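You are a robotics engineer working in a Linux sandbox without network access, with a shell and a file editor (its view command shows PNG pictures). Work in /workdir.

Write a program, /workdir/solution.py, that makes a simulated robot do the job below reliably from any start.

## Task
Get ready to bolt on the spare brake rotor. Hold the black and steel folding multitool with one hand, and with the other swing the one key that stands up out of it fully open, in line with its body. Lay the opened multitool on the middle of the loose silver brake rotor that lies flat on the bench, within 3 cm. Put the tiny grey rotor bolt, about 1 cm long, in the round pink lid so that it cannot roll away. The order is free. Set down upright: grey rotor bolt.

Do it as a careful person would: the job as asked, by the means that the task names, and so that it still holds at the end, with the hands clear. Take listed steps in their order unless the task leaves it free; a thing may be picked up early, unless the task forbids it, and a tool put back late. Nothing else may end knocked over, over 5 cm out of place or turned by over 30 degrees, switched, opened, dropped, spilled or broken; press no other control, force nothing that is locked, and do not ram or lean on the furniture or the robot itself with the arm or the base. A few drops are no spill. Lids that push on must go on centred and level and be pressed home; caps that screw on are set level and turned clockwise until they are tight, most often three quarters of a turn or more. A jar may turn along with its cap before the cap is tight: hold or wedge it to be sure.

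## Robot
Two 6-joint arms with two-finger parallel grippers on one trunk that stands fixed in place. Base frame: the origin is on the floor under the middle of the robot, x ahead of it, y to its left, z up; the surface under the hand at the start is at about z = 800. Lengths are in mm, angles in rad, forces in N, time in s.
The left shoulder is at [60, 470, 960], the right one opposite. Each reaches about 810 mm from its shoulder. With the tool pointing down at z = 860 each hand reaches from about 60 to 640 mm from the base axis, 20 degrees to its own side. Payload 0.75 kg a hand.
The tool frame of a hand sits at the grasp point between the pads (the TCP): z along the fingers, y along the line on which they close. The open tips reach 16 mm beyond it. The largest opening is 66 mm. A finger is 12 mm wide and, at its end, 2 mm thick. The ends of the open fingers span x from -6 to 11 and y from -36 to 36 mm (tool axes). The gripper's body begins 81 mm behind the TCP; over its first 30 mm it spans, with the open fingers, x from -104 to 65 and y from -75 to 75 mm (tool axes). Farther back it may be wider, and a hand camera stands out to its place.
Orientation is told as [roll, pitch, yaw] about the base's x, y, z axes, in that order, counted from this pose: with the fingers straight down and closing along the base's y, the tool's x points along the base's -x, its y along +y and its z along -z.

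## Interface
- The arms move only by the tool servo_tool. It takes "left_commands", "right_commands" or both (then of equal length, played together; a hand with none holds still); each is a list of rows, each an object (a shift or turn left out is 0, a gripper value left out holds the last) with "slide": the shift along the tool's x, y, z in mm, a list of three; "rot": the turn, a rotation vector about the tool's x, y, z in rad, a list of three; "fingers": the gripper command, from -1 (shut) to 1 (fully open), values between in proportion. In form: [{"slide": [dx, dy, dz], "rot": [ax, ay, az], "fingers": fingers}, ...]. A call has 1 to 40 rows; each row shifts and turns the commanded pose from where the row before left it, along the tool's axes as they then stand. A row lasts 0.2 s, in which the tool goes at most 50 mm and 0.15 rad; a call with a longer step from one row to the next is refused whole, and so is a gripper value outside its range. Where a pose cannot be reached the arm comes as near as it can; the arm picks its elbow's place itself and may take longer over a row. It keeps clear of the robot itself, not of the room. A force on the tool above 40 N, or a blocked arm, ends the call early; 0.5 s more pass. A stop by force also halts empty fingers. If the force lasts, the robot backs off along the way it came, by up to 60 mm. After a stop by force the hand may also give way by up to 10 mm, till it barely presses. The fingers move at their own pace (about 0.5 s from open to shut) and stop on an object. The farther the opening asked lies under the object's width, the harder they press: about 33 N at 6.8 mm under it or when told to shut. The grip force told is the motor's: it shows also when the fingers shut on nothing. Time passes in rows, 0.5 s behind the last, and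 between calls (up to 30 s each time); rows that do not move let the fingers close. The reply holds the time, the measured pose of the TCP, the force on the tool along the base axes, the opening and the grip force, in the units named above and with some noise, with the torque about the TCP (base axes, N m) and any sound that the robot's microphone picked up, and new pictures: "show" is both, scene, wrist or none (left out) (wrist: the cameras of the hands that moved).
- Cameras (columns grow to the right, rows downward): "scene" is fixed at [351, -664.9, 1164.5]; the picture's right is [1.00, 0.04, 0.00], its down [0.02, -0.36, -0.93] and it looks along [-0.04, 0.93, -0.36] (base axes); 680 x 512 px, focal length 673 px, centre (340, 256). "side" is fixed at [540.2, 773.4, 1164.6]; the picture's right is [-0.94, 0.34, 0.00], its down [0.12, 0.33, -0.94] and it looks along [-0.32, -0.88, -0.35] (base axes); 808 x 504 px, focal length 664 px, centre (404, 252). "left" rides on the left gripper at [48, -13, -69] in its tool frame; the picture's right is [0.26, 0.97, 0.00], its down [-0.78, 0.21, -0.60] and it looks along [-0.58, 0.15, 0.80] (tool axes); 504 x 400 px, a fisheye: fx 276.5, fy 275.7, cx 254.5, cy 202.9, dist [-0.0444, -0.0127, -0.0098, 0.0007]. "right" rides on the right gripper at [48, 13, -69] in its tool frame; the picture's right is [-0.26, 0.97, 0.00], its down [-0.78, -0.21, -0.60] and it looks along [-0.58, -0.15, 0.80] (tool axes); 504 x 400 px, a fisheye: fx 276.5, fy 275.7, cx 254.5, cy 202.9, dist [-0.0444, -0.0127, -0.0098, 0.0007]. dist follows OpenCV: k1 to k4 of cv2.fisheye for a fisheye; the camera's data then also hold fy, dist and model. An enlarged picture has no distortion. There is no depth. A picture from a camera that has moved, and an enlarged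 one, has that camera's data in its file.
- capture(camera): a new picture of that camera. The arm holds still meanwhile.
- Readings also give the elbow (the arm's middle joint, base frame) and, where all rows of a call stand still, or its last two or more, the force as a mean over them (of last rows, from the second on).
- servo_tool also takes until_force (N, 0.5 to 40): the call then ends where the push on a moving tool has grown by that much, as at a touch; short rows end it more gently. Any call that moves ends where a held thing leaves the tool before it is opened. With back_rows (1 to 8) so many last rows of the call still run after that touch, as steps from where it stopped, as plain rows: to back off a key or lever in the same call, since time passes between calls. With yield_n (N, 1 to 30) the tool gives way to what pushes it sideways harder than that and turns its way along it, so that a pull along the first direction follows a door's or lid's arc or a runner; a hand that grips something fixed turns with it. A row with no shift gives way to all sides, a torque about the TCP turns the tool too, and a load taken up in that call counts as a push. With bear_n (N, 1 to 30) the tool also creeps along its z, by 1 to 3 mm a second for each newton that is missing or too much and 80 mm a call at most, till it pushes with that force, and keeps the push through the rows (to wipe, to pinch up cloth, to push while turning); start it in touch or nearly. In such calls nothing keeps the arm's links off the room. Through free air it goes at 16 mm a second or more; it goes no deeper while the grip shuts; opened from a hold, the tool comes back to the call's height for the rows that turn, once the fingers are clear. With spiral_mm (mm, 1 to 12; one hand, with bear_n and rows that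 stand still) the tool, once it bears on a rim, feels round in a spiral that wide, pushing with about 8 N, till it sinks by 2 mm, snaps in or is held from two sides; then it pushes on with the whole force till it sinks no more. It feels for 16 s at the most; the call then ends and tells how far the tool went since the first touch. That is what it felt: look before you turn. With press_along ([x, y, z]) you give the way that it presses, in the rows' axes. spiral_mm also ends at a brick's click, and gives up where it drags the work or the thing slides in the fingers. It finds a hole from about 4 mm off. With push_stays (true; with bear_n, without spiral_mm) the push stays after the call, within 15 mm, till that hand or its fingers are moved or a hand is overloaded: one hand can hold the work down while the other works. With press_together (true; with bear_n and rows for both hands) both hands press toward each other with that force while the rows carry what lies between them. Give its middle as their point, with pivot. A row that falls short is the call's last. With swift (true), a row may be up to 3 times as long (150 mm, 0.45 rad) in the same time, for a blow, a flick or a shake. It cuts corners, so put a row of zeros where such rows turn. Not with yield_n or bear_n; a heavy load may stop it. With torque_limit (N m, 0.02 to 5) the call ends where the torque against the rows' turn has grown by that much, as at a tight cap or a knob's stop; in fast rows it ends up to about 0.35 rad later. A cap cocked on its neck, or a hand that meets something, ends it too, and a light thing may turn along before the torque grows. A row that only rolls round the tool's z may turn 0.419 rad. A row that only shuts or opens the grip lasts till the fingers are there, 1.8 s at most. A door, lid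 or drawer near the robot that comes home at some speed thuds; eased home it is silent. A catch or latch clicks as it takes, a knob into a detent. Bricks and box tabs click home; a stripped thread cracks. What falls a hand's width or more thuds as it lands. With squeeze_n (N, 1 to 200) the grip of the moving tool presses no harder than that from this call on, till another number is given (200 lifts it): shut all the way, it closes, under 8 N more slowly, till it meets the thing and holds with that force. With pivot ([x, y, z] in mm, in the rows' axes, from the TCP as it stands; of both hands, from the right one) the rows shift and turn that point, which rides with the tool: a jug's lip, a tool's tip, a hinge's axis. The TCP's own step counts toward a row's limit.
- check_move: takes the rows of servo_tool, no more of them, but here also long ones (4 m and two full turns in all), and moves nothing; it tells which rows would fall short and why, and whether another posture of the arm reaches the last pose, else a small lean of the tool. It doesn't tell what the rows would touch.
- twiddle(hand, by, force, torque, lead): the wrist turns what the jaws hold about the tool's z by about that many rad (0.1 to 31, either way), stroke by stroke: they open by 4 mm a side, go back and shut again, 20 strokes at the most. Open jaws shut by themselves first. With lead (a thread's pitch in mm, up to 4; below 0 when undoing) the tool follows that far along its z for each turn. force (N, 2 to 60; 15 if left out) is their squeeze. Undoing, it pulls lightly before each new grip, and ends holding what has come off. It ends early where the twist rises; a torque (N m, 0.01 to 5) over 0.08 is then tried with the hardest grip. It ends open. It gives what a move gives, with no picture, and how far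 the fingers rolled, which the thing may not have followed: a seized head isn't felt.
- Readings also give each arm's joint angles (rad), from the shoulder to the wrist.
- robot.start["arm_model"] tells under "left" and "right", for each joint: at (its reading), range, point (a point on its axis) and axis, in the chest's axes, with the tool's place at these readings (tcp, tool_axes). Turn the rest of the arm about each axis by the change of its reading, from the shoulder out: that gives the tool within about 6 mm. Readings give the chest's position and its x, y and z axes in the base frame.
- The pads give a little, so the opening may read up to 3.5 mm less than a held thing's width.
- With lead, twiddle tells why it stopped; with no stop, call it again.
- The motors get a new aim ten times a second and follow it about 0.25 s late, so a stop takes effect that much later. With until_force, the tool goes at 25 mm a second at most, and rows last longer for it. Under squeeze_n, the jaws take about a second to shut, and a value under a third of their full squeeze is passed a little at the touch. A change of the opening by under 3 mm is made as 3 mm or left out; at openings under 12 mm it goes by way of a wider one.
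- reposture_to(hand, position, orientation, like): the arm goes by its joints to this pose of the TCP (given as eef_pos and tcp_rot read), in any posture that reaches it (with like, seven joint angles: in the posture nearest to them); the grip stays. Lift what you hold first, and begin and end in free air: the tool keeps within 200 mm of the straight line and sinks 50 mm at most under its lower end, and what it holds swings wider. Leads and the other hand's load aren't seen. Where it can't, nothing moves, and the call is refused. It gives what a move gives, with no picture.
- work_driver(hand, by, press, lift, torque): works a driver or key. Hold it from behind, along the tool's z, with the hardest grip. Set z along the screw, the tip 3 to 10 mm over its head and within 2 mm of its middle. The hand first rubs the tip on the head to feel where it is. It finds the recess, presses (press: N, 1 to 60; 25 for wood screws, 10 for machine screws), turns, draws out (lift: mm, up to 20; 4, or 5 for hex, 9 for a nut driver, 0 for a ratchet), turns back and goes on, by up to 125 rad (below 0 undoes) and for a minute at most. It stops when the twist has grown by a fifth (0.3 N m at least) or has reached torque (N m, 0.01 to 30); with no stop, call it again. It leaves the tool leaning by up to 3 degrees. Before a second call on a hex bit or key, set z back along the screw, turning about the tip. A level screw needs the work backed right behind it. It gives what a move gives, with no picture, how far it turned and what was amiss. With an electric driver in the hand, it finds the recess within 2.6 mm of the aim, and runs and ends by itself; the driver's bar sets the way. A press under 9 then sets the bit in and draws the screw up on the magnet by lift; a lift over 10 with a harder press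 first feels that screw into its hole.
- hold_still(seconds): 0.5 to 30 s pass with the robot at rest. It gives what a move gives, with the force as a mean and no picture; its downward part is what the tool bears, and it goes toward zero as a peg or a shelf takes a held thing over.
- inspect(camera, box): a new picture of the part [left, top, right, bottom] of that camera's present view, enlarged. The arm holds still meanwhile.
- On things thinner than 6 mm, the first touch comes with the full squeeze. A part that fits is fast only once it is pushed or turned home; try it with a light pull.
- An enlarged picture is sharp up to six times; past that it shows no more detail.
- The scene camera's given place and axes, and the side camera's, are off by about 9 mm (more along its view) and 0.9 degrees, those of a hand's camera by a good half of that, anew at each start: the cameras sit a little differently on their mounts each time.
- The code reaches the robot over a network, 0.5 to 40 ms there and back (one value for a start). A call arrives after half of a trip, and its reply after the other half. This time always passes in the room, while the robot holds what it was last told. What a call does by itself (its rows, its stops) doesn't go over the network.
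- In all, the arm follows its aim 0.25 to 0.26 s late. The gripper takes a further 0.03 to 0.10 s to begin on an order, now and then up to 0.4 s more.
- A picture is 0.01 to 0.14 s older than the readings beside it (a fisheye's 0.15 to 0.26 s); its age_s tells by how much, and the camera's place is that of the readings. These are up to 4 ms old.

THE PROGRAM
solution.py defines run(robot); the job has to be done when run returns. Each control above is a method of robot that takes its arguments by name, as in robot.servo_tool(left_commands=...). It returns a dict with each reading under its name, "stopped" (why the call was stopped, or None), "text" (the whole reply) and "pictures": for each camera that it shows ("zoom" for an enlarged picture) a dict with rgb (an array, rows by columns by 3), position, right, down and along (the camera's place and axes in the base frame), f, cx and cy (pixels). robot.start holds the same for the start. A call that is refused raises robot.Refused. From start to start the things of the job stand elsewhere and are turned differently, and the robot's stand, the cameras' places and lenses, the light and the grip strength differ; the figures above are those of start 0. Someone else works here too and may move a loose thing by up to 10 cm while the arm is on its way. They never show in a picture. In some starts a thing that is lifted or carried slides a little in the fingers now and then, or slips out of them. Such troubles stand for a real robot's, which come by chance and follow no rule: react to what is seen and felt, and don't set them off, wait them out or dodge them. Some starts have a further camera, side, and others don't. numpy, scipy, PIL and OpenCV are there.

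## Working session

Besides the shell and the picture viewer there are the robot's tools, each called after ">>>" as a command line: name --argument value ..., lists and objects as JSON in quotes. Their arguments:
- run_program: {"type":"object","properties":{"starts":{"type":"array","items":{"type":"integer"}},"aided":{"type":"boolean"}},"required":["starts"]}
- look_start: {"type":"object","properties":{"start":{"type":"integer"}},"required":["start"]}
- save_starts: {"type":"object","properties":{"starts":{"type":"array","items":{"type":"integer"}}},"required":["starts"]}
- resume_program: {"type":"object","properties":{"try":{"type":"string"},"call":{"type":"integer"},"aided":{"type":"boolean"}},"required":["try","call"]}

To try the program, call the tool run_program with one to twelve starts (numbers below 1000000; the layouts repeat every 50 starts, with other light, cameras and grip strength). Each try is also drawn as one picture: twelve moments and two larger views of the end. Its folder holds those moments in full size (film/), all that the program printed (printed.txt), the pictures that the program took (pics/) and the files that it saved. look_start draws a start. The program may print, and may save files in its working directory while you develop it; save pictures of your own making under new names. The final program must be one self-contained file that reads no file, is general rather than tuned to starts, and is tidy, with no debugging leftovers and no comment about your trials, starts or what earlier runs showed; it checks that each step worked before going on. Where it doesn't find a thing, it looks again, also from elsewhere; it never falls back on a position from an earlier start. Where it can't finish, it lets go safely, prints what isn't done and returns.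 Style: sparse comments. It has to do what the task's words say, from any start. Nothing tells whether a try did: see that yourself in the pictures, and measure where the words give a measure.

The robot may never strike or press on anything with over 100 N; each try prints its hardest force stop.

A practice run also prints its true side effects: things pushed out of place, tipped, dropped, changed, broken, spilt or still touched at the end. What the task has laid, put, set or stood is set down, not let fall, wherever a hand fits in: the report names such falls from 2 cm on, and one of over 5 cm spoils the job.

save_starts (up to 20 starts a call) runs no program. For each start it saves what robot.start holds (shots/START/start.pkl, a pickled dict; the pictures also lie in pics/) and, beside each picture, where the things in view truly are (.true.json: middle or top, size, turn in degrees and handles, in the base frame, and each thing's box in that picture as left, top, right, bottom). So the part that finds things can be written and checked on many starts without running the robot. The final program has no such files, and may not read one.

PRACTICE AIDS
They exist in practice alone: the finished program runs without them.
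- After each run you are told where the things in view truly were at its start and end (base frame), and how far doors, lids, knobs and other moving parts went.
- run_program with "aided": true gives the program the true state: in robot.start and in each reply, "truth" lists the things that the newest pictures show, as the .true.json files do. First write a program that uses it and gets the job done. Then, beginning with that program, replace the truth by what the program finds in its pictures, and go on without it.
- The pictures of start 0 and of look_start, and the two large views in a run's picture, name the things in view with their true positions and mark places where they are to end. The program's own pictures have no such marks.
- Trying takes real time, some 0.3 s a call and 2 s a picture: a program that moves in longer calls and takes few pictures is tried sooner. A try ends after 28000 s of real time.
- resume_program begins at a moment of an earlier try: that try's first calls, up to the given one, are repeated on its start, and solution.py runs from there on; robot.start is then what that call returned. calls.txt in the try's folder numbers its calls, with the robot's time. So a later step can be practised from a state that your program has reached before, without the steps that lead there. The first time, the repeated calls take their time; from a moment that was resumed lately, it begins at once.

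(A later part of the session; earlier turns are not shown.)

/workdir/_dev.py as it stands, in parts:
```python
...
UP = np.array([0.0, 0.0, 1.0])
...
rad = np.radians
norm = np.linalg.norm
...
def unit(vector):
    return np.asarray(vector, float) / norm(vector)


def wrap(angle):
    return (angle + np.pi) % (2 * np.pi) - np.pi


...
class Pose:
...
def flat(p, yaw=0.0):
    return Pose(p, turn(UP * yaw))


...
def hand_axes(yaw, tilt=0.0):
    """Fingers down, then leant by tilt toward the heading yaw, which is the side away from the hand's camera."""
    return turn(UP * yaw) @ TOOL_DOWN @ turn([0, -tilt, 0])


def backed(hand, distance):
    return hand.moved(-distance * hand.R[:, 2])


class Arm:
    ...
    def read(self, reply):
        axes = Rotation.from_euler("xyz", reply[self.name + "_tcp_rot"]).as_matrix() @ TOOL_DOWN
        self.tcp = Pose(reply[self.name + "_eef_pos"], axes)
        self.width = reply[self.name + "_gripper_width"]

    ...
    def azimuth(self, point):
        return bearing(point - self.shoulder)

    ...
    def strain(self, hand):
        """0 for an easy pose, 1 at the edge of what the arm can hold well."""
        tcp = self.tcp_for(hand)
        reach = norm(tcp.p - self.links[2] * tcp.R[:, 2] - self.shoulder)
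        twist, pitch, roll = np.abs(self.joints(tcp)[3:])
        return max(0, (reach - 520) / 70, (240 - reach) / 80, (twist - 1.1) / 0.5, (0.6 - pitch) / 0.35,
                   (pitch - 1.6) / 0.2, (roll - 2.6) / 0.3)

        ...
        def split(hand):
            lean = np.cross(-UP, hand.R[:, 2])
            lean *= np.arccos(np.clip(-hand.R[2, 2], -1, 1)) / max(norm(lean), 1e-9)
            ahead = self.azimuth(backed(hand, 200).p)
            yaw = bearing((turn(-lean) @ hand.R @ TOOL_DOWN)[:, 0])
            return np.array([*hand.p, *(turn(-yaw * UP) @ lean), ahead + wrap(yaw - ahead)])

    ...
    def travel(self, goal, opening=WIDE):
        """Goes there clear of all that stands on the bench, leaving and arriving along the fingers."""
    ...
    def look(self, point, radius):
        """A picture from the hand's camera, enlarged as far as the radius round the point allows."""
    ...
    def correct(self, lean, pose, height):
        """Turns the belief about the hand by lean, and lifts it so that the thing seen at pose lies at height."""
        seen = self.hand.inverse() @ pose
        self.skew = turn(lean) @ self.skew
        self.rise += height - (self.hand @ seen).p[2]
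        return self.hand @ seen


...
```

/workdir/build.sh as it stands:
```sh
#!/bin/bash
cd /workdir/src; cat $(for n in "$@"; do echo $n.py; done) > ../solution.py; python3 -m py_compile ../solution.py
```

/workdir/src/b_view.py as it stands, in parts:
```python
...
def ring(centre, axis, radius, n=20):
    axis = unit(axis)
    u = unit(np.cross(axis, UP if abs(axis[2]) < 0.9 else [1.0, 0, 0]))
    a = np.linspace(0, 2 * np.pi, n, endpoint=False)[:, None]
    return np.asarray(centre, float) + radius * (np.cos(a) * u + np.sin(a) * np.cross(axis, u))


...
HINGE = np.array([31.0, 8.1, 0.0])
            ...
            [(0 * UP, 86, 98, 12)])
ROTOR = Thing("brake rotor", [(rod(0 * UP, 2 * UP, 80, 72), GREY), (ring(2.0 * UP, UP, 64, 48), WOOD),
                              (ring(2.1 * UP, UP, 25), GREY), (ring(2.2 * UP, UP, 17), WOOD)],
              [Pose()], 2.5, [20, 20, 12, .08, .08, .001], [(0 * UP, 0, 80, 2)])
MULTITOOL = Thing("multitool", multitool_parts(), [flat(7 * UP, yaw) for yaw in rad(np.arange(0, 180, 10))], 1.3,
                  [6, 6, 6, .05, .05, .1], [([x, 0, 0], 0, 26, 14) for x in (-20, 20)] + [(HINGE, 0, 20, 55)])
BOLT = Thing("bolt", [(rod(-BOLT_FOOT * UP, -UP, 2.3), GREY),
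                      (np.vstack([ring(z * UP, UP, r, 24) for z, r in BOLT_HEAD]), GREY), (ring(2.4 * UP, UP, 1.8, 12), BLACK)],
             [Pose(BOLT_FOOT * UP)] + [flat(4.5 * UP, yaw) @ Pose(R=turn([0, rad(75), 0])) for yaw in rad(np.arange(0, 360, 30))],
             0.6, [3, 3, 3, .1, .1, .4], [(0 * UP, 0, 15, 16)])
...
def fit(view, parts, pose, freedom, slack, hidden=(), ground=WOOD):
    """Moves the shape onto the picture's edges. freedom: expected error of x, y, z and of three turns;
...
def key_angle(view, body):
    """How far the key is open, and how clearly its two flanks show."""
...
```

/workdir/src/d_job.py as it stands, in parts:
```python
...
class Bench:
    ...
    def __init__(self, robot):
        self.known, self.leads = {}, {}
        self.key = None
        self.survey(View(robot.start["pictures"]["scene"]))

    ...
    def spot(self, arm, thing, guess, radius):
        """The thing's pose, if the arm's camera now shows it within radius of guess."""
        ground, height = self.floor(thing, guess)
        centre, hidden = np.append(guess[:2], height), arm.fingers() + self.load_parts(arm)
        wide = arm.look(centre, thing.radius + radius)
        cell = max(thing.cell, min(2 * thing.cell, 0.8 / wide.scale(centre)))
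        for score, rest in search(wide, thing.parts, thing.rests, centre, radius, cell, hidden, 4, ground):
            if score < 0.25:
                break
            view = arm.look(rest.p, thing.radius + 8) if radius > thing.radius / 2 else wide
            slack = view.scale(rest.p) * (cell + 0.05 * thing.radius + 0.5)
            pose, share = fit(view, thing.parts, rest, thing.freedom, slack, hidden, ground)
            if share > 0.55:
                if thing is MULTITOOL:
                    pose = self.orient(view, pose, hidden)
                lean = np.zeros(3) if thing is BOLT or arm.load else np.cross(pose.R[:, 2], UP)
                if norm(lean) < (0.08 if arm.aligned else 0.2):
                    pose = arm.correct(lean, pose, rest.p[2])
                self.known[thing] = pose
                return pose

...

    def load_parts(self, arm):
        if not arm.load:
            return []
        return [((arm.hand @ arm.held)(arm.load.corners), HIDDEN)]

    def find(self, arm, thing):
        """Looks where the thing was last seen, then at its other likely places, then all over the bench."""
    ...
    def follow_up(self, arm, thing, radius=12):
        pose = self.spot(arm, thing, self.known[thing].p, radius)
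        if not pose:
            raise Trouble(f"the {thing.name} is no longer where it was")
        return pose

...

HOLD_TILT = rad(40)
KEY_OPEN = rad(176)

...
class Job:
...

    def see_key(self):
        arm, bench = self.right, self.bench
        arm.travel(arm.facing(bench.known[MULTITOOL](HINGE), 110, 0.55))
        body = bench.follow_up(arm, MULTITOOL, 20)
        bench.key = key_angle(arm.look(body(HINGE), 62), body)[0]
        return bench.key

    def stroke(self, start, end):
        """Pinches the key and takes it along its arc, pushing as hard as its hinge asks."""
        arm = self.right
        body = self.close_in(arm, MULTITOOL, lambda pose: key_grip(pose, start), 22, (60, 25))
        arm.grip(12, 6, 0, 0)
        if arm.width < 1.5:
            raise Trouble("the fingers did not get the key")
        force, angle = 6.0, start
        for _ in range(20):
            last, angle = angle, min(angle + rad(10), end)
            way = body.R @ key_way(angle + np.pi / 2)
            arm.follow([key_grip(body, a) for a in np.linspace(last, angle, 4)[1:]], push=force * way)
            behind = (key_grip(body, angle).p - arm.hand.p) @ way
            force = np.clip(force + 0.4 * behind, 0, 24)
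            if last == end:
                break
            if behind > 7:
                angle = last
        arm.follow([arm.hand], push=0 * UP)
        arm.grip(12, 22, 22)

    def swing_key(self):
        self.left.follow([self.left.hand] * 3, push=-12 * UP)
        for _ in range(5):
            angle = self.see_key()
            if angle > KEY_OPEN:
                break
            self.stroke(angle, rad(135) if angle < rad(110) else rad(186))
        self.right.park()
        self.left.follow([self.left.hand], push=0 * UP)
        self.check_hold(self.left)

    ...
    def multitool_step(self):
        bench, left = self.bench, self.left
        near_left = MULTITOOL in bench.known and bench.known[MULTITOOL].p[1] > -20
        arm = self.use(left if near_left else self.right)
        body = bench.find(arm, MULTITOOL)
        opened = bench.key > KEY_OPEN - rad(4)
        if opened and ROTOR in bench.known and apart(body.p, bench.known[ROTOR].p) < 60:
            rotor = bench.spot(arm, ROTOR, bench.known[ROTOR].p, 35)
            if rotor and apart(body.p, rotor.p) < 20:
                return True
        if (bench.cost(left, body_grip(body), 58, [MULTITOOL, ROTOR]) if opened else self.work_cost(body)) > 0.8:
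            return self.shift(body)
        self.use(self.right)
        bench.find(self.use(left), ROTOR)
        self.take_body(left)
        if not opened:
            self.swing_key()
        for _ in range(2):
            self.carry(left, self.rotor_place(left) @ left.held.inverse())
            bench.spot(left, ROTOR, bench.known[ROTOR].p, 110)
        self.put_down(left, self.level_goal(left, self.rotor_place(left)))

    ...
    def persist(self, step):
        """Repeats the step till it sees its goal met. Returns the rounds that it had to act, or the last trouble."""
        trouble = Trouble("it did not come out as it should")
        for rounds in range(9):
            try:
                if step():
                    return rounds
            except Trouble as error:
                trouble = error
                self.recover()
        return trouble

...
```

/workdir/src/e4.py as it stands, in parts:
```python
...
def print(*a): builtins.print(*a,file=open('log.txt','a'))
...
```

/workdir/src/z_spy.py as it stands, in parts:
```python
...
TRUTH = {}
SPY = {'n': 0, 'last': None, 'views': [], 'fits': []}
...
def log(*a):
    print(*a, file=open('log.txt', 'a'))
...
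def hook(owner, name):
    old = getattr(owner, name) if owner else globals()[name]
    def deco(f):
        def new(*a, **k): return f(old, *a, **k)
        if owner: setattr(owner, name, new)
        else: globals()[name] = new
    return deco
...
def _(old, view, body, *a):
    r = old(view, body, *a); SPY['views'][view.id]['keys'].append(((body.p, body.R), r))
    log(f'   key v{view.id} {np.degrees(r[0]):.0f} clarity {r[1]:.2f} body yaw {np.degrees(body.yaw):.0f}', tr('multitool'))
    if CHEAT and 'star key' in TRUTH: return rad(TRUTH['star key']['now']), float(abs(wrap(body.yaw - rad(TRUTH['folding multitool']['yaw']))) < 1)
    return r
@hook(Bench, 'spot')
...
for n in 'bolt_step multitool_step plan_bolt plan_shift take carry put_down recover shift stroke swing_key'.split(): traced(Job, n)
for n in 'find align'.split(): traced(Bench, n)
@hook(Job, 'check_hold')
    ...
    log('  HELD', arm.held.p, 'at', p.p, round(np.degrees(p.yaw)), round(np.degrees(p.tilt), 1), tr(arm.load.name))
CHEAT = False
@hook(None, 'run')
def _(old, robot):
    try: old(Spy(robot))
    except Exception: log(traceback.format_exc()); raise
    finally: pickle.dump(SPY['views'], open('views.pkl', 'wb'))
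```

View /workdir/v/a.png

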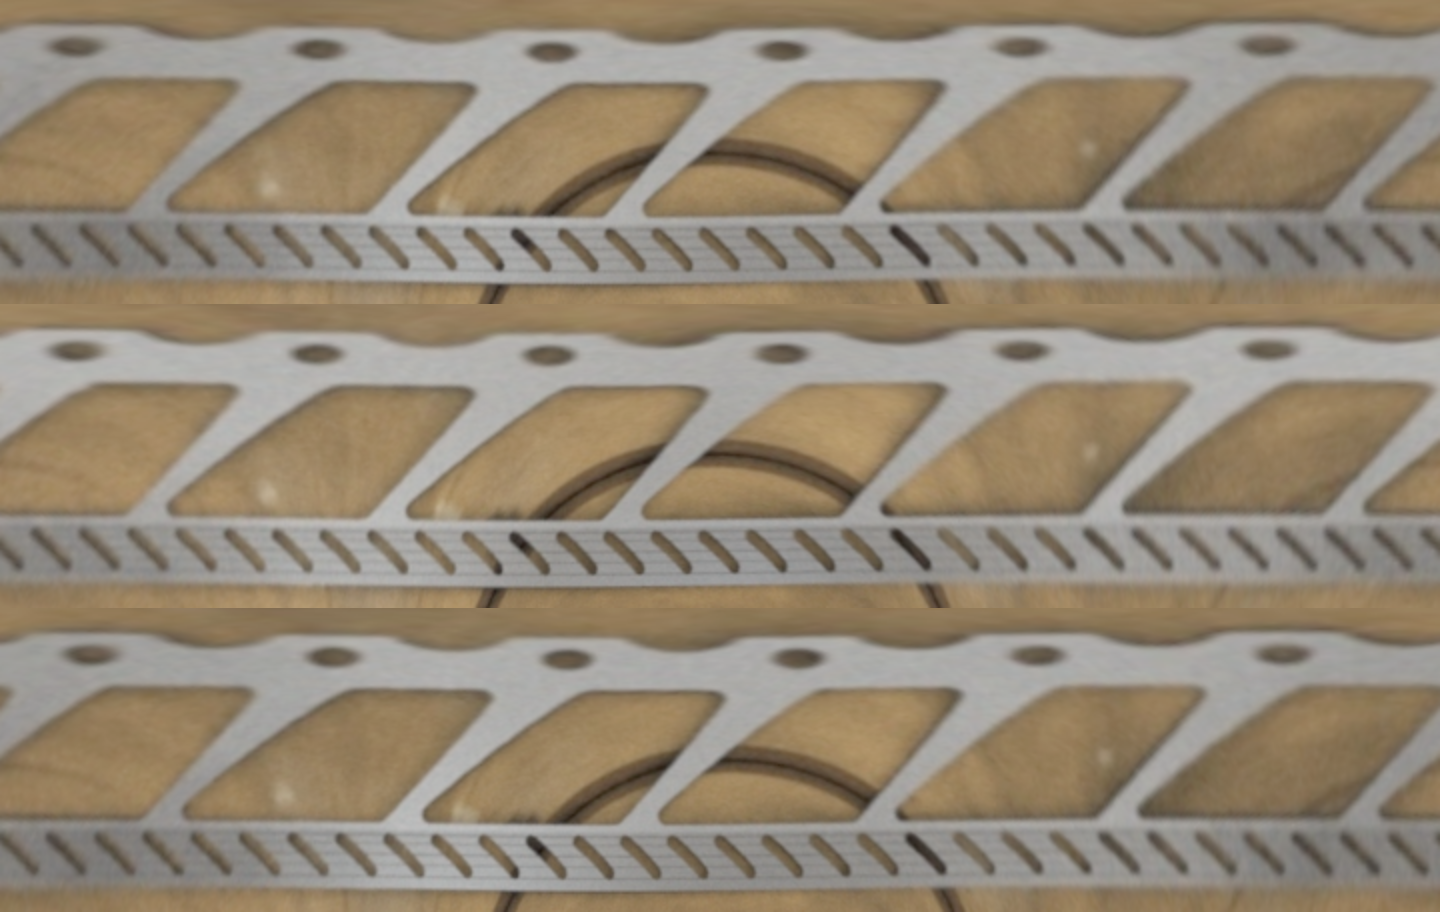

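```bash
cd /workdir && python3 - <<'E'
import re
p='src/b_view.py'; s=open(p).read()
s=s.replace("ring(2.0 * UP, UP, 64, 48)","ring(2.0 * UP, UP, 62.6, 48)").replace("ring(2.1 * UP, UP, 25)","ring(2.1 * UP, UP, 30, 32)")
open(p,'w').write(s)
p='src/d_job.py'; s=open(p).read()
old=s[s.index("            if share > 0.55:\n                if thing is MULTITOOL:"):s.index("    def load_parts")]
new='''            if thing is MULTITOOL and share > 0.3:
                pose, share = self.orient(view, pose, hidden)
            if share > 0.55:
                lean = np.zeros(3) if thing is BOLT or arm.load else np.cross(pose.R[:, 2], UP)
                if norm(lean) < (0.08 if arm.aligned else 0.2):
                    pose = arm.correct(lean, pose, rest.p[2])
                self.known[thing] = pose
                return pose

    def orient(self, view, body, hidden):
        """The body looks much the same from both ends; its keys tell which is which."""
        fits = [fit(view, MULTITOOL.parts, body @ flat(0 * UP, yaw), MULTITOOL.freedom, 8, hidden) for yaw in (0, np.pi)]
        return max(fits, key=lambda found: found[1] + 0.2 * key_angle(view, found[0])[1])

'''
s=s.replace(old,new)
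s=s.replace("        self.key = None\n        self.survey","        self.survey")
s=s.replace("        if thing is MULTITOOL:\n            self.key = None\n","")
old=s[s.index("    def see_key(self):"):s.index("    def stroke(")]
new='''    def see_key(self, arm):
        """The key's angle, seen from its side."""
        body = self.bench.known[MULTITOOL]
        views = [backed(Pose(body(HINGE), hand_axes(yaw, tilt)), 110) for tilt in (0.55, 0.75, 0.35)
                 for yaw in arm.azimuth(body.p) + rad([0, 15, -15, 30, -30, 45, -45])]
        arm.travel(min(views, key=lambda hand: 2 * max(arm.strain(hand), 0.5)
                       - abs(unit((hand @ arm.mount).p - body(HINGE)) @ body.R[:, 1])))
        body = self.bench.follow_up(arm, MULTITOOL, 20)
        return key_angle(arm.look(body(HINGE), 62), body)[0]

'''
s=s.replace(old,new)
s=s.replace("angle = self.see_key()","angle = self.see_key(self.right)")
s=s.replace("""        body = bench.find(arm, MULTITOOL)
        opened = bench.key > KEY_OPEN - rad(4)
""","""        bench.find(arm, MULTITOOL)
        opened = self.see_key(arm) > KEY_OPEN - rad(2)
        body = bench.known[MULTITOOL]
""")
s=s.replace("for rounds in range(9):","for rounds in range(ROUNDS):").replace("HOLD_TILT = rad(40)\n","ROUNDS = 8\nHOLD_TILT = rad(40)\n")
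open(p,'w').write(s)
p='src/z_spy.py'; s=open(p).read()
s=s.replace("    if CHEAT and 'star key' in TRUTH: return rad(TRUTH['star key']['now']), float(abs(wrap(body.yaw - rad(TRUTH['folding multitool']['yaw']))) < 1)\n","")
s=s.replace("CHEAT = False\n","""ROUNDS = 4
""")
s=s.replace("'find align'.split()","'find'.split()")
s+='''@hook(Job, 'recover')
def _(old, self):
    SPY['rec'] = SPY.get('rec', 0) + 1
    if SPY['rec'] > 5: log('GIVING UP'); raise SystemExit
    old(self)
'''
s=s.replace("    except Exception: log(traceback.format_exc()); raise\n","    except SystemExit: print('gave up')\n    except Exception: log(traceback.format_exc()); raise\n")
open(p,'w').write(s)
E
./build.sh a_geom b_view c_arm d_job z_spy
cat > lg.sh <<'E'
#!/bin/bash
# lg.sh RUN [pattern]: log without fit/search lines
grep -v "^   fit\|^   search" /workdir/runs/$(printf %03d $1)_*/log.txt | sed 's/array//g; s/np.float64//g; s/  */ /g' | cut -c1-190
E
chmod +x lg.sh
```

```text
(no output)
```

>>> run_program --starts '[13]' --aided true

```text
start 13: the program ran to its end; ended at 175 s after 126 calls; force stops 0; side effects: spare bolt tipped; picture: runs/017_start13/film.png
truly, at the start (base frame, mm): folding multitool middle [455.0, 17.0, 807.0], turned -90.0 degrees; star key middle [463.0, -9.0, 821.0], turned to 70.0 degrees (shut 0.0, open 180.0); slotted brake rotor middle [426.0, 185.0, 801.0], turned -38.0 degrees; spare bolt middle [464.0, -95.0, 805.0], turned -66.0 degrees; pink lid top [316.0, -74.0, 802.0], turned -88.0 degrees; pink tub lid middle [316.0, -74.0, 806.0], turned -88.0 degrees; four millimetre key middle [447.0, 32.0, 807.0], turned to -0.0 degrees (shut 0.0, open 180.0); five millimetre key middle [458.0, 30.0, 807.0], turned to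 -0.0 degrees (shut 0.0, open 180.0); thinnest hex key middle [469.0, 39.0, 807.0], turned to -0.0 degrees (shut 0.0, open 180.0); three millimetre key middle [441.0, -2.0, 807.0], turned to -0.0 degrees (shut 0.0, open 180.0); cross-head key middle [452.0, -1.0, 807.0], turned to -0.0 degrees (shut 0.0, open 180.0)
truly, at the end (base frame, mm): folding multitool middle [455.0, 17.0, 807.0], turned -90.0 degrees; star key middle [463.0, -9.0, 821.0], turned to 70.0 degrees (shut 0.0, open 180.0); slotted brake rotor middle [426.0, 185.0, 801.0], turned -38.0 degrees; spare bolt middle [449.0, -150.0, 803.0], turned -151.0 degrees; pink lid top [316.0, -74.0, 802.0], turned -88.0 degrees; three millimetre key middle [441.0, -2.0, 807.0], turned to -0.0 degrees (shut 0.0, open 180.0); cross-head key middle [452.0, -1.0, 807.0], turned to -0.0 degrees (shut 0.0, open 180.0); four millimetre key middle [447.0, 32.0, 807.0], turned to -0.0 degrees (shut 0.0, open 180.0); five millimetre key middle [458.0, 30.0, 807.0], turned to -0.0 degrees (shut 0.0, open 180.0); pink tub lid middle [316.0, -74.0, 806.0], turned -88.0 degrees; thinnest hex key middle [469.0, 39.0, 807.0], turned to -0.0 degrees (shut 0.0, open 180.0); pink rag middle [624.0, -424.0, 816.0], its own corners [[625.0, -274.0, 803.0], [603.0, -524.0, 803.0], [605.0, -567.0, 806.0], [737.0, -359.0, 808.0]], 38% lying open
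truly, parts that move: star key turns from 0 (shut) to 180 (open) degrees: 70 at the start, 70 to 70 on the way, 70 at the end; four millimetre key turns from 0 (shut) to 180 (open) degrees: -0 at the start, -0 to -0 on the way, -0 at the end; five millimetre key turns from 0 (shut) to 180 (open) degrees: -0 at the start, -0 to -0 on the way, -0 at the end; thinnest hex key turns from 0 (shut) to 180 (open) degrees: -0 at the start, -0 to -0 on the way, -0 at the end; three millimetre key turns from 0 (shut) to 180 (open) degrees: -0 at the start, -0 to -0 on the way, -0 at the end; cross-head key turns from 0 (shut) to 180 (open) degrees: -0 at the start, -0 to -0 on the way, -0 at the end; pliers handle turns from 0 (shut) to 32 (open) degrees: 0 at the start, 0 to 0 on the way, 0 at the end
gave up
```

```bash
cd /workdir && head -110 runs/017_start13/log.txt | sed 's/array//g; s/np.float64//g; s/  */ /g' | cut -c1-190; grep TROUBLE runs/017_start13/log.txt
```

```text
BOLT_STEP #0 t0
 #1 l t6 n15 at [ 278.2 409. 1000.5] err [ 1.8 0.1 -0.5] F [-1 -1 2] w 65.9
 #2 r t10 n17 at [ 262.3 -136.9 967.6] err [-0.2 0.9 -0.8] F [0 2 0] w 65.9
 fit v0 fingers 0.80 by [-0.7 -6. 5.2] to [ 261.6 -142.9 972.8] yaw -121 tilt 151.2
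 fit v0 fingers 0.80 by [ 7.2 -4.6 8.1] to [ 261.6 -142.9 972.8] yaw -121 tilt 151.2
 fit v0 fingers 0.80 by [-3. 1.6 8.1] to [ 261.6 -142.9 972.8] yaw -121 tilt 151.2
 fit v0 fingers 0.33 by [ 5.6 -1.4 -7.1] to [ 265.5 -130.7 963.4] yaw -121 tilt 151.2
 fit v0 fingers 0.81 by [-8.5 -7.3 2.3] to [ 261.6 -142.9 972.8] yaw -121 tilt 151.2
FIND #3 t10 right pink lid
 #4 r t11 n4 at [ 263.4 -137.7 964.7] err [ 1.3 -0.6 1.6] F [ 4 4 -1] w 65.9
 search v1 pink lid r35 0.0s [0.82, 0.0, 0.0, 0.0]
 fit v1 pink lid 0.96 by [-2.2 -1.4 -2.8] to [314.4 -78.9 797.2] yaw 0 tilt 0.4
 SPOT right pink lid (([313.2, -78.4, 800. ]), 0, 0) true [316.0, -74.0, 806.0] yaw -88.0 tilt 0 skew [0.2 0.4 0. ] 2.9
 #6 r t13 n6 at [ 306.1 -183.2 966.3] err [ 0.9 -0.9 0. ] F [ 3 0 -1] w 65.9
 search v2 pink lid r35 0.0s [0.84, 0.0, 0.0, 0.0]
 fit v2 pink lid 0.90 by [-0.1 -3.3 1.5] to [313.1 -75.7 801.5] yaw -0 tilt 1.6
 SPOT right pink lid (([317.3, -73.1, 800. ]), 0, 0) true [316.0, -74.0, 806.0] yaw -88.0 tilt 0 skew [ 1. -1. 0.] -0.5
 #8 r t15 n8 at [ 220.5 -129.6 964.6] err [3. 0.1 0.8] F [-2 -2 -4] w 65.9
 search v3 pink lid r35 0.0s [0.88, 0.0, 0.0, 0.0]
 fit v3 pink lid 0.94 by [ 1.6 1.6 -2.2] to [318.8 -74.5 797.8] yaw 0 tilt 0.1
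 SPOT right pink lid (([318.8, -74.9, 800. ]), 0, 0) true [316.0, -74.0, 806.0] yaw -88.0 tilt 0 skew [ 0.9 -0.9 0. ] 1.9
FIND #9 t15 right pink lid
 #10 r t17 n6 at [ 268.3 -150. 967.4] err [-0.7 0.8 -0.3] F [ 0 1 -1] w 65.9
 search v4 pink lid r35 0.0s [0.86, 0.0, 0.0, 0.0]
 fit v4 pink lid 0.98 by [-4.6 -3.4 1.1] to [317. -74.9 801.1] yaw -0 tilt 0.8
 SPOT right pink lid (([314.9, -76.5, 800. ]), 0, 0) true [316.0, -74.0, 806.0] yaw -88.0 tilt 0 skew [ 0.4 -0.3 0.2] 2.0
FIND #11 t17 right bolt
 #12 r t20 n11 at [ 429.6 -108.5 984.9] err [0.9 0.3 1.1] F [-5 -4 -2] w 65.9
 search v5 bolt r35 0.1s [0.91, 0.04, 0.03, 0.03]
 fit v6 bolt 0.79 by [ 0.4 0.1 -0.9] to [461.4 -94.3 807.7] yaw 2 tilt 1.8
 SPOT right bolt (([461.4, -94.3, 808.6]), 2, 2) true [464.0, -95.0, 805.0] yaw -66.0 tilt 0 skew [ 0.4 -0.3 0.2] 2.9
PLAN_BOLT #14 t20 right [461.4 -94.3 808.6]
 -> plan_bolt [(0.75), (0.26)]
 #15 r t22 n8 at [ 445. -109.2 888.9] err [0.6 0.3 2.2] F [-2 -1 -1] w 25.9
 search v7 bolt r20 0.1s [0.92, 0.03, 0.02, 0.01]
 fit v8 bolt 0.69 by [-1.3 -0.6 2.5] to [463. -96.7 811.1] yaw 7 tilt 1.1
 SPOT right bolt (([463. , -96.7, 808.6]), 7, 1) true [464.0, -95.0, 805.0] yaw -66.0 tilt 0 skew [ 0.4 -0.3 0.2] 0.4
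PLAN_BOLT #17 t22 right [463. -96.7 808.6]
 -> plan_bolt [(0.75), (0.26)]
 #18 r t24 n4 at [ 448.4 -111.9 886.8] err [ 0.1 -1.2 3.3] F [7 5 0] w 25.9
 #19 r t26 n6 at [ 454.3 -102.5 853.3] err [-1.5 1.6 -0.3] F [-3 -1 -1] w 25.9
 search v9 bolt r25 0.1s [0.92, 0.03, 0.03, 0.02]
 fit v10 bolt 0.68 by [-1.1 -0.4 1.3] to [463.1 -97.7 809.9] yaw 7 tilt 0.6
 SPOT right bolt (([463.1, -97.7, 808.6]), 7, 1) true [464.0, -95.0, 805.0] yaw -66.0 tilt 0 skew [ 0.4 -0.3 0.2] -0.9
 #22 r t28 n7 at [460.9 -99.3 822.6] err [-1.1 0.3 1.3] F [ 1 2 -2] w 25.9
 search v11 bolt r6 0.0s [0.01, 0.0, 0.0, 0.0]
 SPOT right bolt None true [449.0, -150.0, 803.0] yaw -151.0 tilt 74 skew [ 0.4 -0.3 0.2] -0.9
TROUBLE the bolt is no longer where it was
RECOVER #23 t28
 #24 r t29 n4 at [460.4 -98.7 822.5] err [-1. 1.1 1.4] F [-4 -2 -2] w 42.2
 #25 r t31 n7 at [ 445.4 -113.7 884.2] err [ 4.3 -0.5 4.8] F [ 2 2 -3] w 42.2
 #26 r t36 n20 at [ 279.4 -408.7 1001.6] err [ 0.6 0.2 -1.6] F [ 0 1 -1] w 65.9
 #27 l t37 n4 at [ 278.2 409.3 1000. ] err [1.8 0.4 0. ] F [-1 1 0] w 65.9
BOLT_STEP #27 t37
FIND #27 t37 right pink lid
 #28 r t41 n16 at [ 265.9 -155.1 967. ] err [ 1.3 -1.6 -1. ] F [ 0 0 -2] w 65.9
 search v12 pink lid r35 0.0s [0.85, 0.0, 0.0, 0.0]
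 fit v12 pink lid 0.99 by [ 0.4 0.4 -2.9] to [315.3 -76.1 797.1] yaw -0 tilt 0.5
 SPOT right pink lid (([316.1, -74.8, 800. ]), 0, 0) true [316.0, -74.0, 806.0] yaw -88.0 tilt 0 skew [ 0.8 -0.5 0.2] 1.2
FIND #29 t41 right bolt
 #30 r t44 n12 at [ 433.7 -124.2 986.1] err [ 1.8 0.5 -0.2] F [-7 -5 -5] w 65.9
 search v13 bolt r35 0.1s [0.05, 0.04, 0.03, 0.03]
 SPOT right bolt None true [449.0, -150.0, 803.0] yaw -151.0 tilt 74 skew [ 0.8 -0.5 0.2] 1.2
 search v14 bolt r115 0.4s [0.83, 0.52, 0.44, 0.3]
 fit v15 bolt 0.88 by [-0.3 -0.3 -2. ] to [ 446.3 -146. 802.5] yaw 115 tilt 69.3
 SPOT right bolt (([ 446.3, -146. , 804.5]), 115, 69) true [449.0, -150.0, 803.0] yaw -151.0 tilt 74 skew [ 0.8 -0.5 0.2] 3.1
PLAN_BOLT #33 t44 right [ 446.3 -146. 804.5]
 -> plan_bolt [(2.04), (-0.35)]
 #34 r t49 n20 at [ 431.7 -118.7 883.7] err [-2. 0.7 6. ] F [-4 -6 -5] w 25.9
 #35 r t50 n4 at [ 432.2 -119. 884. ] err [-1.5 0.4 3.2] F [-5 -7 -2] w 25.9
 #36 r t52 n3 at [ 432.3 -120.3 884.8] err [-0.1 0.9 2.9] F [-2 -1 -1] w 25.9
 search v16 bolt r20 0.0s [0.89, 0.03, 0.02, 0.02]
 fit v17 bolt 0.65 by [-0.1 0.4 0.6] to [ 445.6 -149.2 805.1] yaw 116 tilt 67.2
 SPOT right bolt (([ 445.6, -149.2, 804.5]), 116, 67) true [449.0, -150.0, 803.0] yaw -151.0 tilt 74 skew [ 0.8 -0.5 0.2] 2.5
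PLAN_BOLT #38 t52 right [ 445.6 -149.2 804.5]
 -> plan_bolt [(2.01), (-0.35)]
 #39 r t53 n4 at [ 434.7 -118.6 891. ] err [-0.8 -3.3 -1.4] F [5 6 2] w 25.9
 #40 r t55 n7 at [ 438.3 -133.7 846.7] err [-1.7 -0. 2.9] F [ 7 9 -2] w 25.9
 search v18 bolt r25 0.1s [0.89, 0.05, 0.04, 0.04]
 fit v19 bolt 0.66 by [0.4 0.1 0.1] to [ 446.6 -149.7 804.6] yaw 115 tilt 67.1
 SPOT right bolt (([ 446.6, -149.7, 804.5]), 115, 67) true [449.0, -150.0, 803.0] yaw -151.0 tilt 74 skew [ 0.8 -0.5 0.2] 2.4
 #43 r t57 n7 at [ 444. -145.4 821.7] err [1.2 0.5 0.5] F [-11 -13 -2] w 25.9
 search v20 bolt r6 0.0s [0.89, 0.0, 0.0, 0.0]
 fit v21 bolt 0.57 by [ 0.9 0.6 -1.4] to [ 447.4 -150.3 803.1] yaw 116 tilt 69.0
 SPOT right bolt (([ 447.4, -150.3, 804.5]), 116, 69) true [449.0, -150.0, 803.0] yaw -151.0 tilt 74 skew [ 0.8 -0.5 0.2] 3.9
 #46 r t59 n6 at [ 446.6 -148.6 806.8] err [-1. 0.1 -0.4] F [ 3 4 -1] w 25.9
 search v22 bolt r6 0.0s [0.77, 0.0, 0.0, 0.0]
 fit v23 bolt 0.44 by [ 0.7 0.7 -1.4] to [ 448.2 -150.2 803.1] yaw 114 tilt 72.6
 SPOT right bolt None true [449.0, -150.0, 803.0] yaw -151.0 tilt 74 skew [ 0.8 -0.5 0.2] 3.9
TROUBLE the bolt is no longer where it was
RECOVER #48 t59
 #49 r t61 n4 at [ 446.4 -148.1 807. ] err [-1.4 -0. -0.8] F [1 3 0] w 41.9
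 #50 r t63 n8 at [ 432.9 -120.4 892.9] err [ 0. 0.4 -3.1] F [4 7 2] w 41.9
 #51 r t69 n27 at [ 278.1 -409.6 1002.9] err [ 1.9 -0.7 -2.9] F [-2 1 -2] w 65.9
 #52 l t70 n4 at [ 278.2 409. 1000.1] err [ 1.8 0.1 -0.1] F [0 0 1] w 65.9
BOLT_STEP #52 t70
FIND #52 t70 right pink lid
 #53 r t74 n16 at [ 266.1 -152. 968.5] err [-0.1 -0.1 -2. ] F [-3 -1 -1] w 65.9
 search v24 pink lid r35 0.0s [0.87, 0.0, 0.0, 0.0]
 fit v24 pink lid 0.95 by [-2.9 -2.9 2.3] to [316.2 -74.7 802.3] yaw 0 tilt 0.1
 SPOT right pink lid (([316.5, -74.8, 800. ]), 0, 0) true [316.0, -74.0, 806.0] yaw -88.0 tilt 0 skew [ 0.8 -0.6 0.2] 1.5
FIND #54 t74 right bolt
 #55 r t77 n11 at [ 426.1 -168.2 987.2] err [-0.4 -0.2 0.7] F [-6 -4 -5] w 65.9
 search v25 bolt r35 0.1s [0.86, 0.34, 0.17, 0.05]
 fit v26 bolt 0.67 by [ 0.6 -0.2 -0.6] to [ 445. -144.5 803.9] yaw 115 tilt 73.1
 SPOT right bolt (([ 445. , -144.5, 804.5]), 115, 73) true [449.0, -150.0, 803.0] yaw -151.0 tilt 74 skew [ 0.8 -0.6 0.2] 2.1
PLAN_BOLT #57 t77 right [ 445. -144.5 804.5]
 -> plan_bolt [(2.03), (-0.52)]
 #58 r t82 n21 at [ 424.3 -100.7 886. ] err [-1.3 -0.6 3.9] F [13 20 2] w 25.9
 #59 r t84 n4 at [ 424.5 -104.7 873.9] err [-4.1 0.9 6.6] F [ -7 -10 -6] w 25.9
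TROUBLE the bolt is no longer where it was
TROUBLE the bolt is no longer where it was
TROUBLE the bolt is no longer where it was
TROUBLE the bolt is no longer where it was
TROUBLE the multitool is no longer where it was
TROUBLE the multitool is no longer where it was
```

```bash
cd /workdir && python3 vlib.py 17 15 17 19 21 23 10; grep -n "TROUBLE" -B8 runs/017_start13/log.txt | sed 's/array//g; s/np.float64//g; s/  */ /g' | cut -c1-170 | tail -42
```

```text
89- SPOT right bolt None true [449.0, -150.0, 803.0] yaw -151.0 tilt 74 skew [ 0.8 -0.5 0.2] 3.9
90:TROUBLE the bolt is no longer where it was
--
126- search v31 bolt r6 0.0s [0.89, 0.0, 0.0, 0.0]
127- fit v32 bolt 0.58 by [ 0.2 0.3 -1. ] to [ 447.3 -150.4 803.5] yaw 115 tilt 68.7
128- SPOT right bolt (([ 447.3, -150.4, 804.5]), 115, 69) true [449.0, -150.0, 803.0] yaw -151.0 tilt 74 skew [ 0.8 -0.6 0.2] 3.7
129- #73 r t96 n5 at [ 446.4 -148.8 809.1] err [-0.1 0.1 -2.6] F [ 0 0 -1] w 25.9
130- #74 r t97 n3 at [ 446.6 -148.7 807.5] err [-0.7 -0.1 -1.1] F [-10 -12 -2] w 25.9
131- search v33 bolt r6 0.0s [0.76, 0.0, 0.0, 0.0]
132- fit v34 bolt 0.44 by [ 0.8 0.6 -1.6] to [ 448.1 -149.7 802.9] yaw 115 tilt 73.0
133- SPOT right bolt None true [449.0, -150.0, 803.0] yaw -151.0 tilt 74 skew [ 0.8 -0.6 0.2] 3.7
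134:TROUBLE the bolt is no longer where it was
--
165- #94 r t127 n7 at [ 443.3 -144. 823. ] err [ 0.1 0.4 -1.3] F [ 8 9 -1] w 25.6
166- search v42 bolt r6 0.0s [0.89, 0.0, 0.0, 0.0]
167- fit v43 bolt 0.57 by [ 0.3 0.4 -0.5] to [ 447.4 -150. 804. ] yaw 115 tilt 68.9
168- SPOT right bolt (([ 447.4, -150. , 804.5]), 115, 69) true [449.0, -150.0, 803.0] yaw -151.0 tilt 74 skew [ 0.7 -0.6 0.2] 3.8
169- #97 r t129 n6 at [ 446. -149.4 807.9] err [ 0.1 1. -1.2] F [-10 -12 -2] w 25.6
170- search v44 bolt r6 0.0s [0.76, 0.0, 0.0, 0.0]
171- fit v45 bolt 0.43 by [ 0.9 1.1 -1.6] to [ 447.7 -150.1 802.9] yaw 115 tilt 73.1
172- SPOT right bolt None true [449.0, -150.0, 803.0] yaw -151.0 tilt 74 skew [ 0.7 -0.6 0.2] 3.8
173:TROUBLE the bolt is no longer where it was
--
209- #116 l t158 n4 at [394.4 -2.7 885.5] err [0.6 0.9 2.2] F [ 0 2 -1] w 65.9
210- search v52 multitool r20 0.1s [0.45, 0.0, 0.0, 0.0]
211- fit v52 multitool 0.38 by [-2.9 -0.3 0.5] to [475.8 27.9 807.5] yaw 104 tilt 8.0
212- fit v52 multitool 0.49 by [-9.9 -2. 6.4] to [465.9 25.9 813.8] yaw 99 tilt 7.7
213- fit v52 multitool 0.49 by [-10.1 -2. 6.7] to [465.6 25.9 814.2] yaw -81 tilt 7.2
214- key v52 46 clarity 0.38 body yaw 99 true [455.0, 17.0, 807.0] yaw -90.0 tilt 0 key 70.0
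215- key v52 73 clarity 0.56 body yaw -81 true [455.0, 17.0, 807.0] yaw -90.0 tilt 0 key 70.0
216- SPOT left multitool None true [455.0, 17.0, 807.0] yaw -90.0 tilt 0 key 70.0 skew [-3.3 0.4 3.1] 7.1
217:TROUBLE the multitool is no longer where it was
--
233- #125 l t175 n4 at [394.7 -2.4 886.1] err [-0.3 1.3 2.2] F [ 2 -6 0] w 65.9
234- search v55 multitool r20 0.1s [0.46, 0.0, 0.0, 0.0]
235- fit v55 multitool 0.35 by [-1.5 -0.6 -0.3] to [476.8 27.4 806.7] yaw 105 tilt 7.8
236- fit v55 multitool 0.47 by [-10.7 -2.1 7. ] to [466.1 25.3 813.7] yaw 99 tilt 7.7
237- fit v55 multitool 0.48 by [-10.7 -2.1 7.2] to [466. 25.3 814. ] yaw -81 tilt 7.2
238- key v55 46 clarity 0.41 body yaw 99 true [455.0, 17.0, 807.0] yaw -90.0 tilt 0 key 70.0
239- key v55 73 clarity 0.56 body yaw -81 true [455.0, 17.0, 807.0] yaw -90.0 tilt 0 key 70.0
240- SPOT left multitool None true [455.0, 17.0, 807.0] yaw -90.0 tilt 0 key 70.0 skew [-3.4 0.6 3.1] 7.0
241:TROUBLE the multitool is no longer where it was
```

View /workdir/v/a.png

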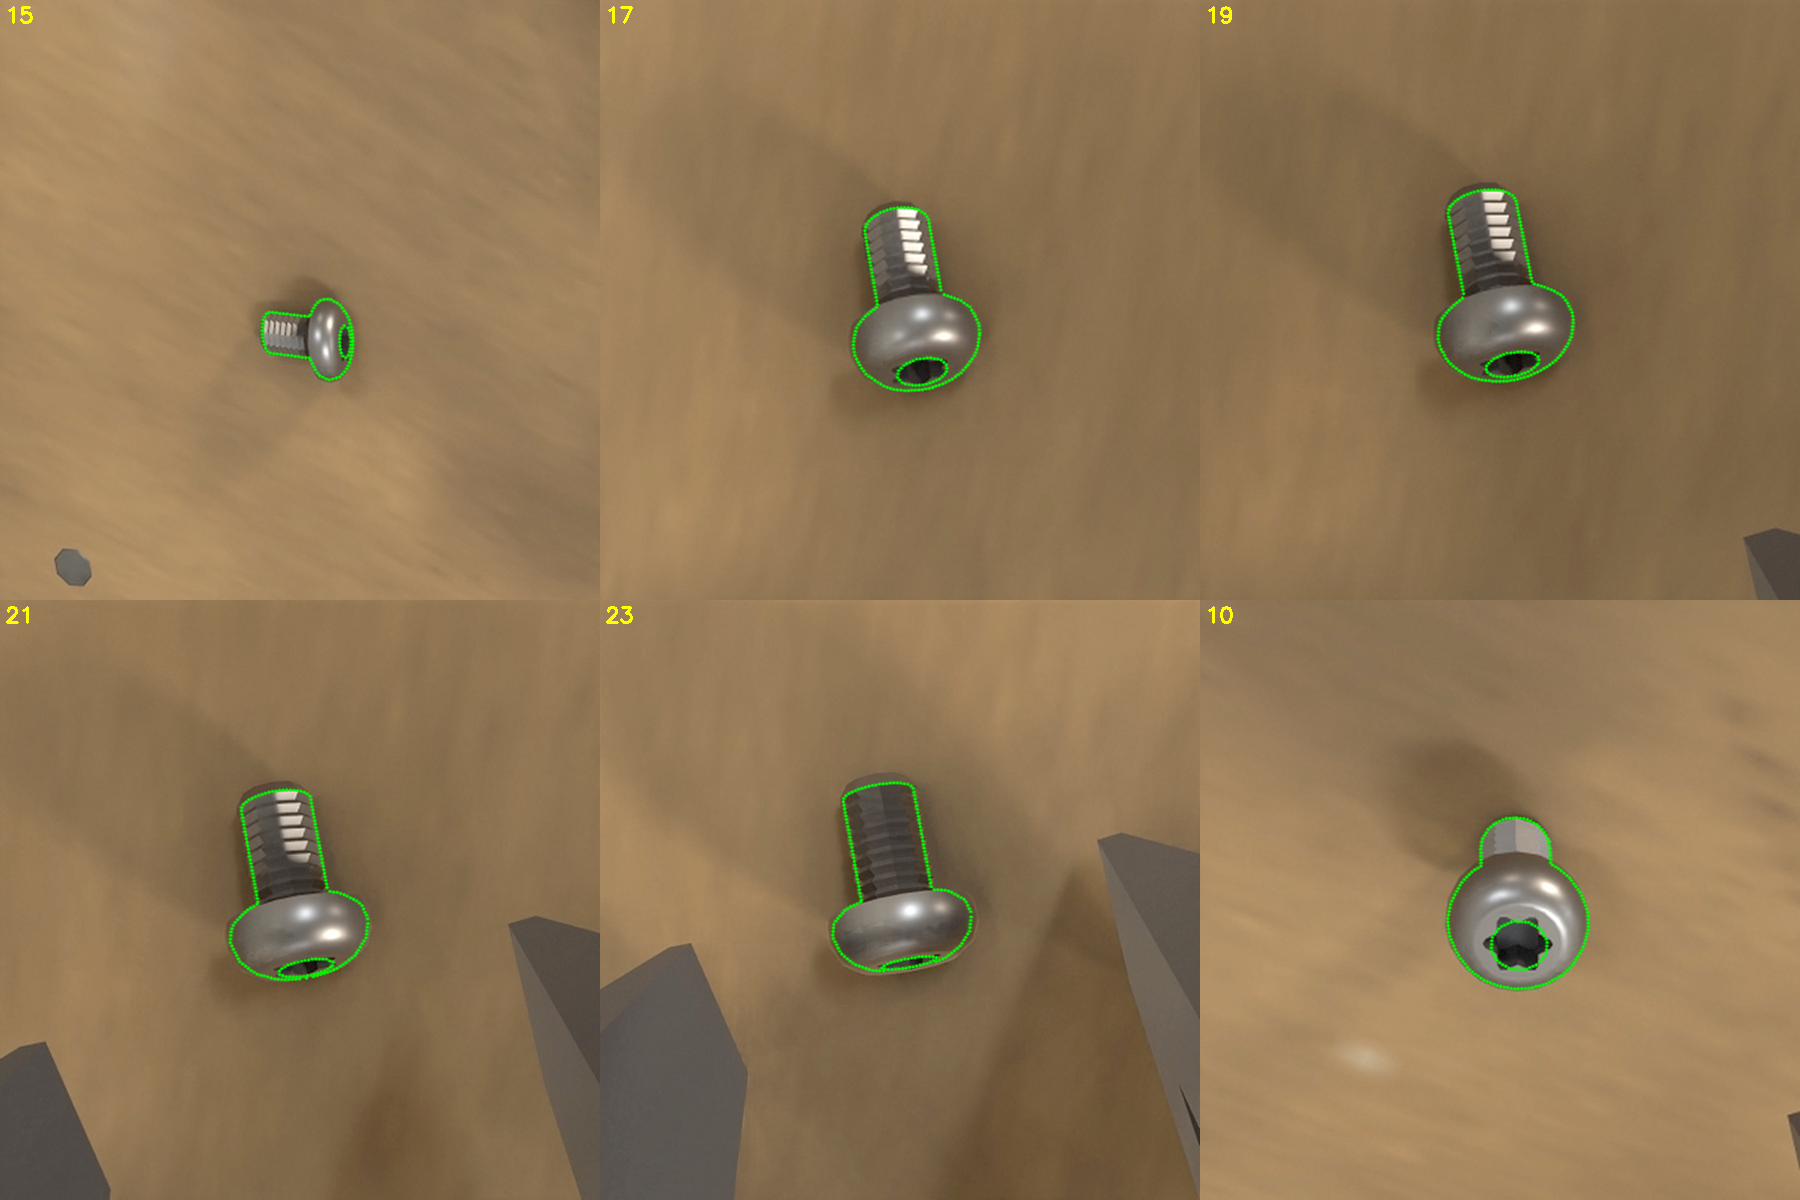

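```bash
cd /workdir && python3 vlib.py 17 52 51 55; sed -n 196,216p runs/017_start13/log.txt | cut -c1-170
```

```text
   search v49 brake rotor r35 0.0s [0.77, 0.0, 0.0, 0.0]
   fit v49 brake rotor 0.76 by [ 2.8 -2.7 -2.5] to [422.5 184.4 797.5] yaw 0 tilt 1.1
  SPOT left brake rotor (array([426. , 184.3, 800. ]), 0, 0) true [426.0, 185.0, 801.0] yaw -38.0 tilt 0 skew [-3.8 -1.6 -0. ] 4.0
FIND #111 t150 left multitool
    #112 l t153 n12 at [387.7 102.7 966.5] err [ 1.4  0.6 -0.6] F [-8  9 -5] w 65.9
   search v50 multitool r35 0.1s [0.71, 0.01, -0.0, 0.0]
   fit v51 multitool 0.62 by [-1.6  0.5  0.4] to [465.4  22.  807.4] yaw 91 tilt 1.7
   fit v51 multitool 0.63 by [-0. -0. -0.] to [465.4  21.9 807.4] yaw 91 tilt 1.7
   fit v51 multitool 0.72 by [ 0.2 -0.1 -0.1] to [465.6  21.9 807.3] yaw -88 tilt 2.1
   key v51 46 clarity 0.80 body yaw 91 true [455.0, 17.0, 807.0] yaw -90.0 tilt 0 key 70.0
   key v51 70 clarity 0.88 body yaw -88 true [455.0, 17.0, 807.0] yaw -90.0 tilt 0 key 70.0
  SPOT left multitool (array([459.1,  23. , 807. ]), -88, 0) true [455.0, 17.0, 807.0] yaw -90.0 tilt 0 key 70.0 skew [-3.3  0.4  3.1] 7.1
    #115 l t156 n13 at [391.   -2.9 889.2] err [0.5 0.5 0.6] F [ 1 -2  1] w 65.9
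    #116 l t158 n4 at [394.4  -2.7 885.5] err [0.6 0.9 2.2] F [ 0  2 -1] w 65.9
   search v52 multitool r20 0.1s [0.45, 0.0, 0.0, 0.0]
   fit v52 multitool 0.38 by [-2.9 -0.3  0.5] to [475.8  27.9 807.5] yaw 104 tilt 8.0
   fit v52 multitool 0.49 by [-9.9 -2.   6.4] to [465.9  25.9 813.8] yaw 99 tilt 7.7
   fit v52 multitool 0.49 by [-10.1  -2.    6.7] to [465.6  25.9 814.2] yaw -81 tilt 7.2
   key v52 46 clarity 0.38 body yaw 99 true [455.0, 17.0, 807.0] yaw -90.0 tilt 0 key 70.0
   key v52 73 clarity 0.56 body yaw -81 true [455.0, 17.0, 807.0] yaw -90.0 tilt 0 key 70.0
  SPOT left multitool None true [455.0, 17.0, 807.0] yaw -90.0 tilt 0 key 70.0 skew [-3.3  0.4  3.1] 7.1
```

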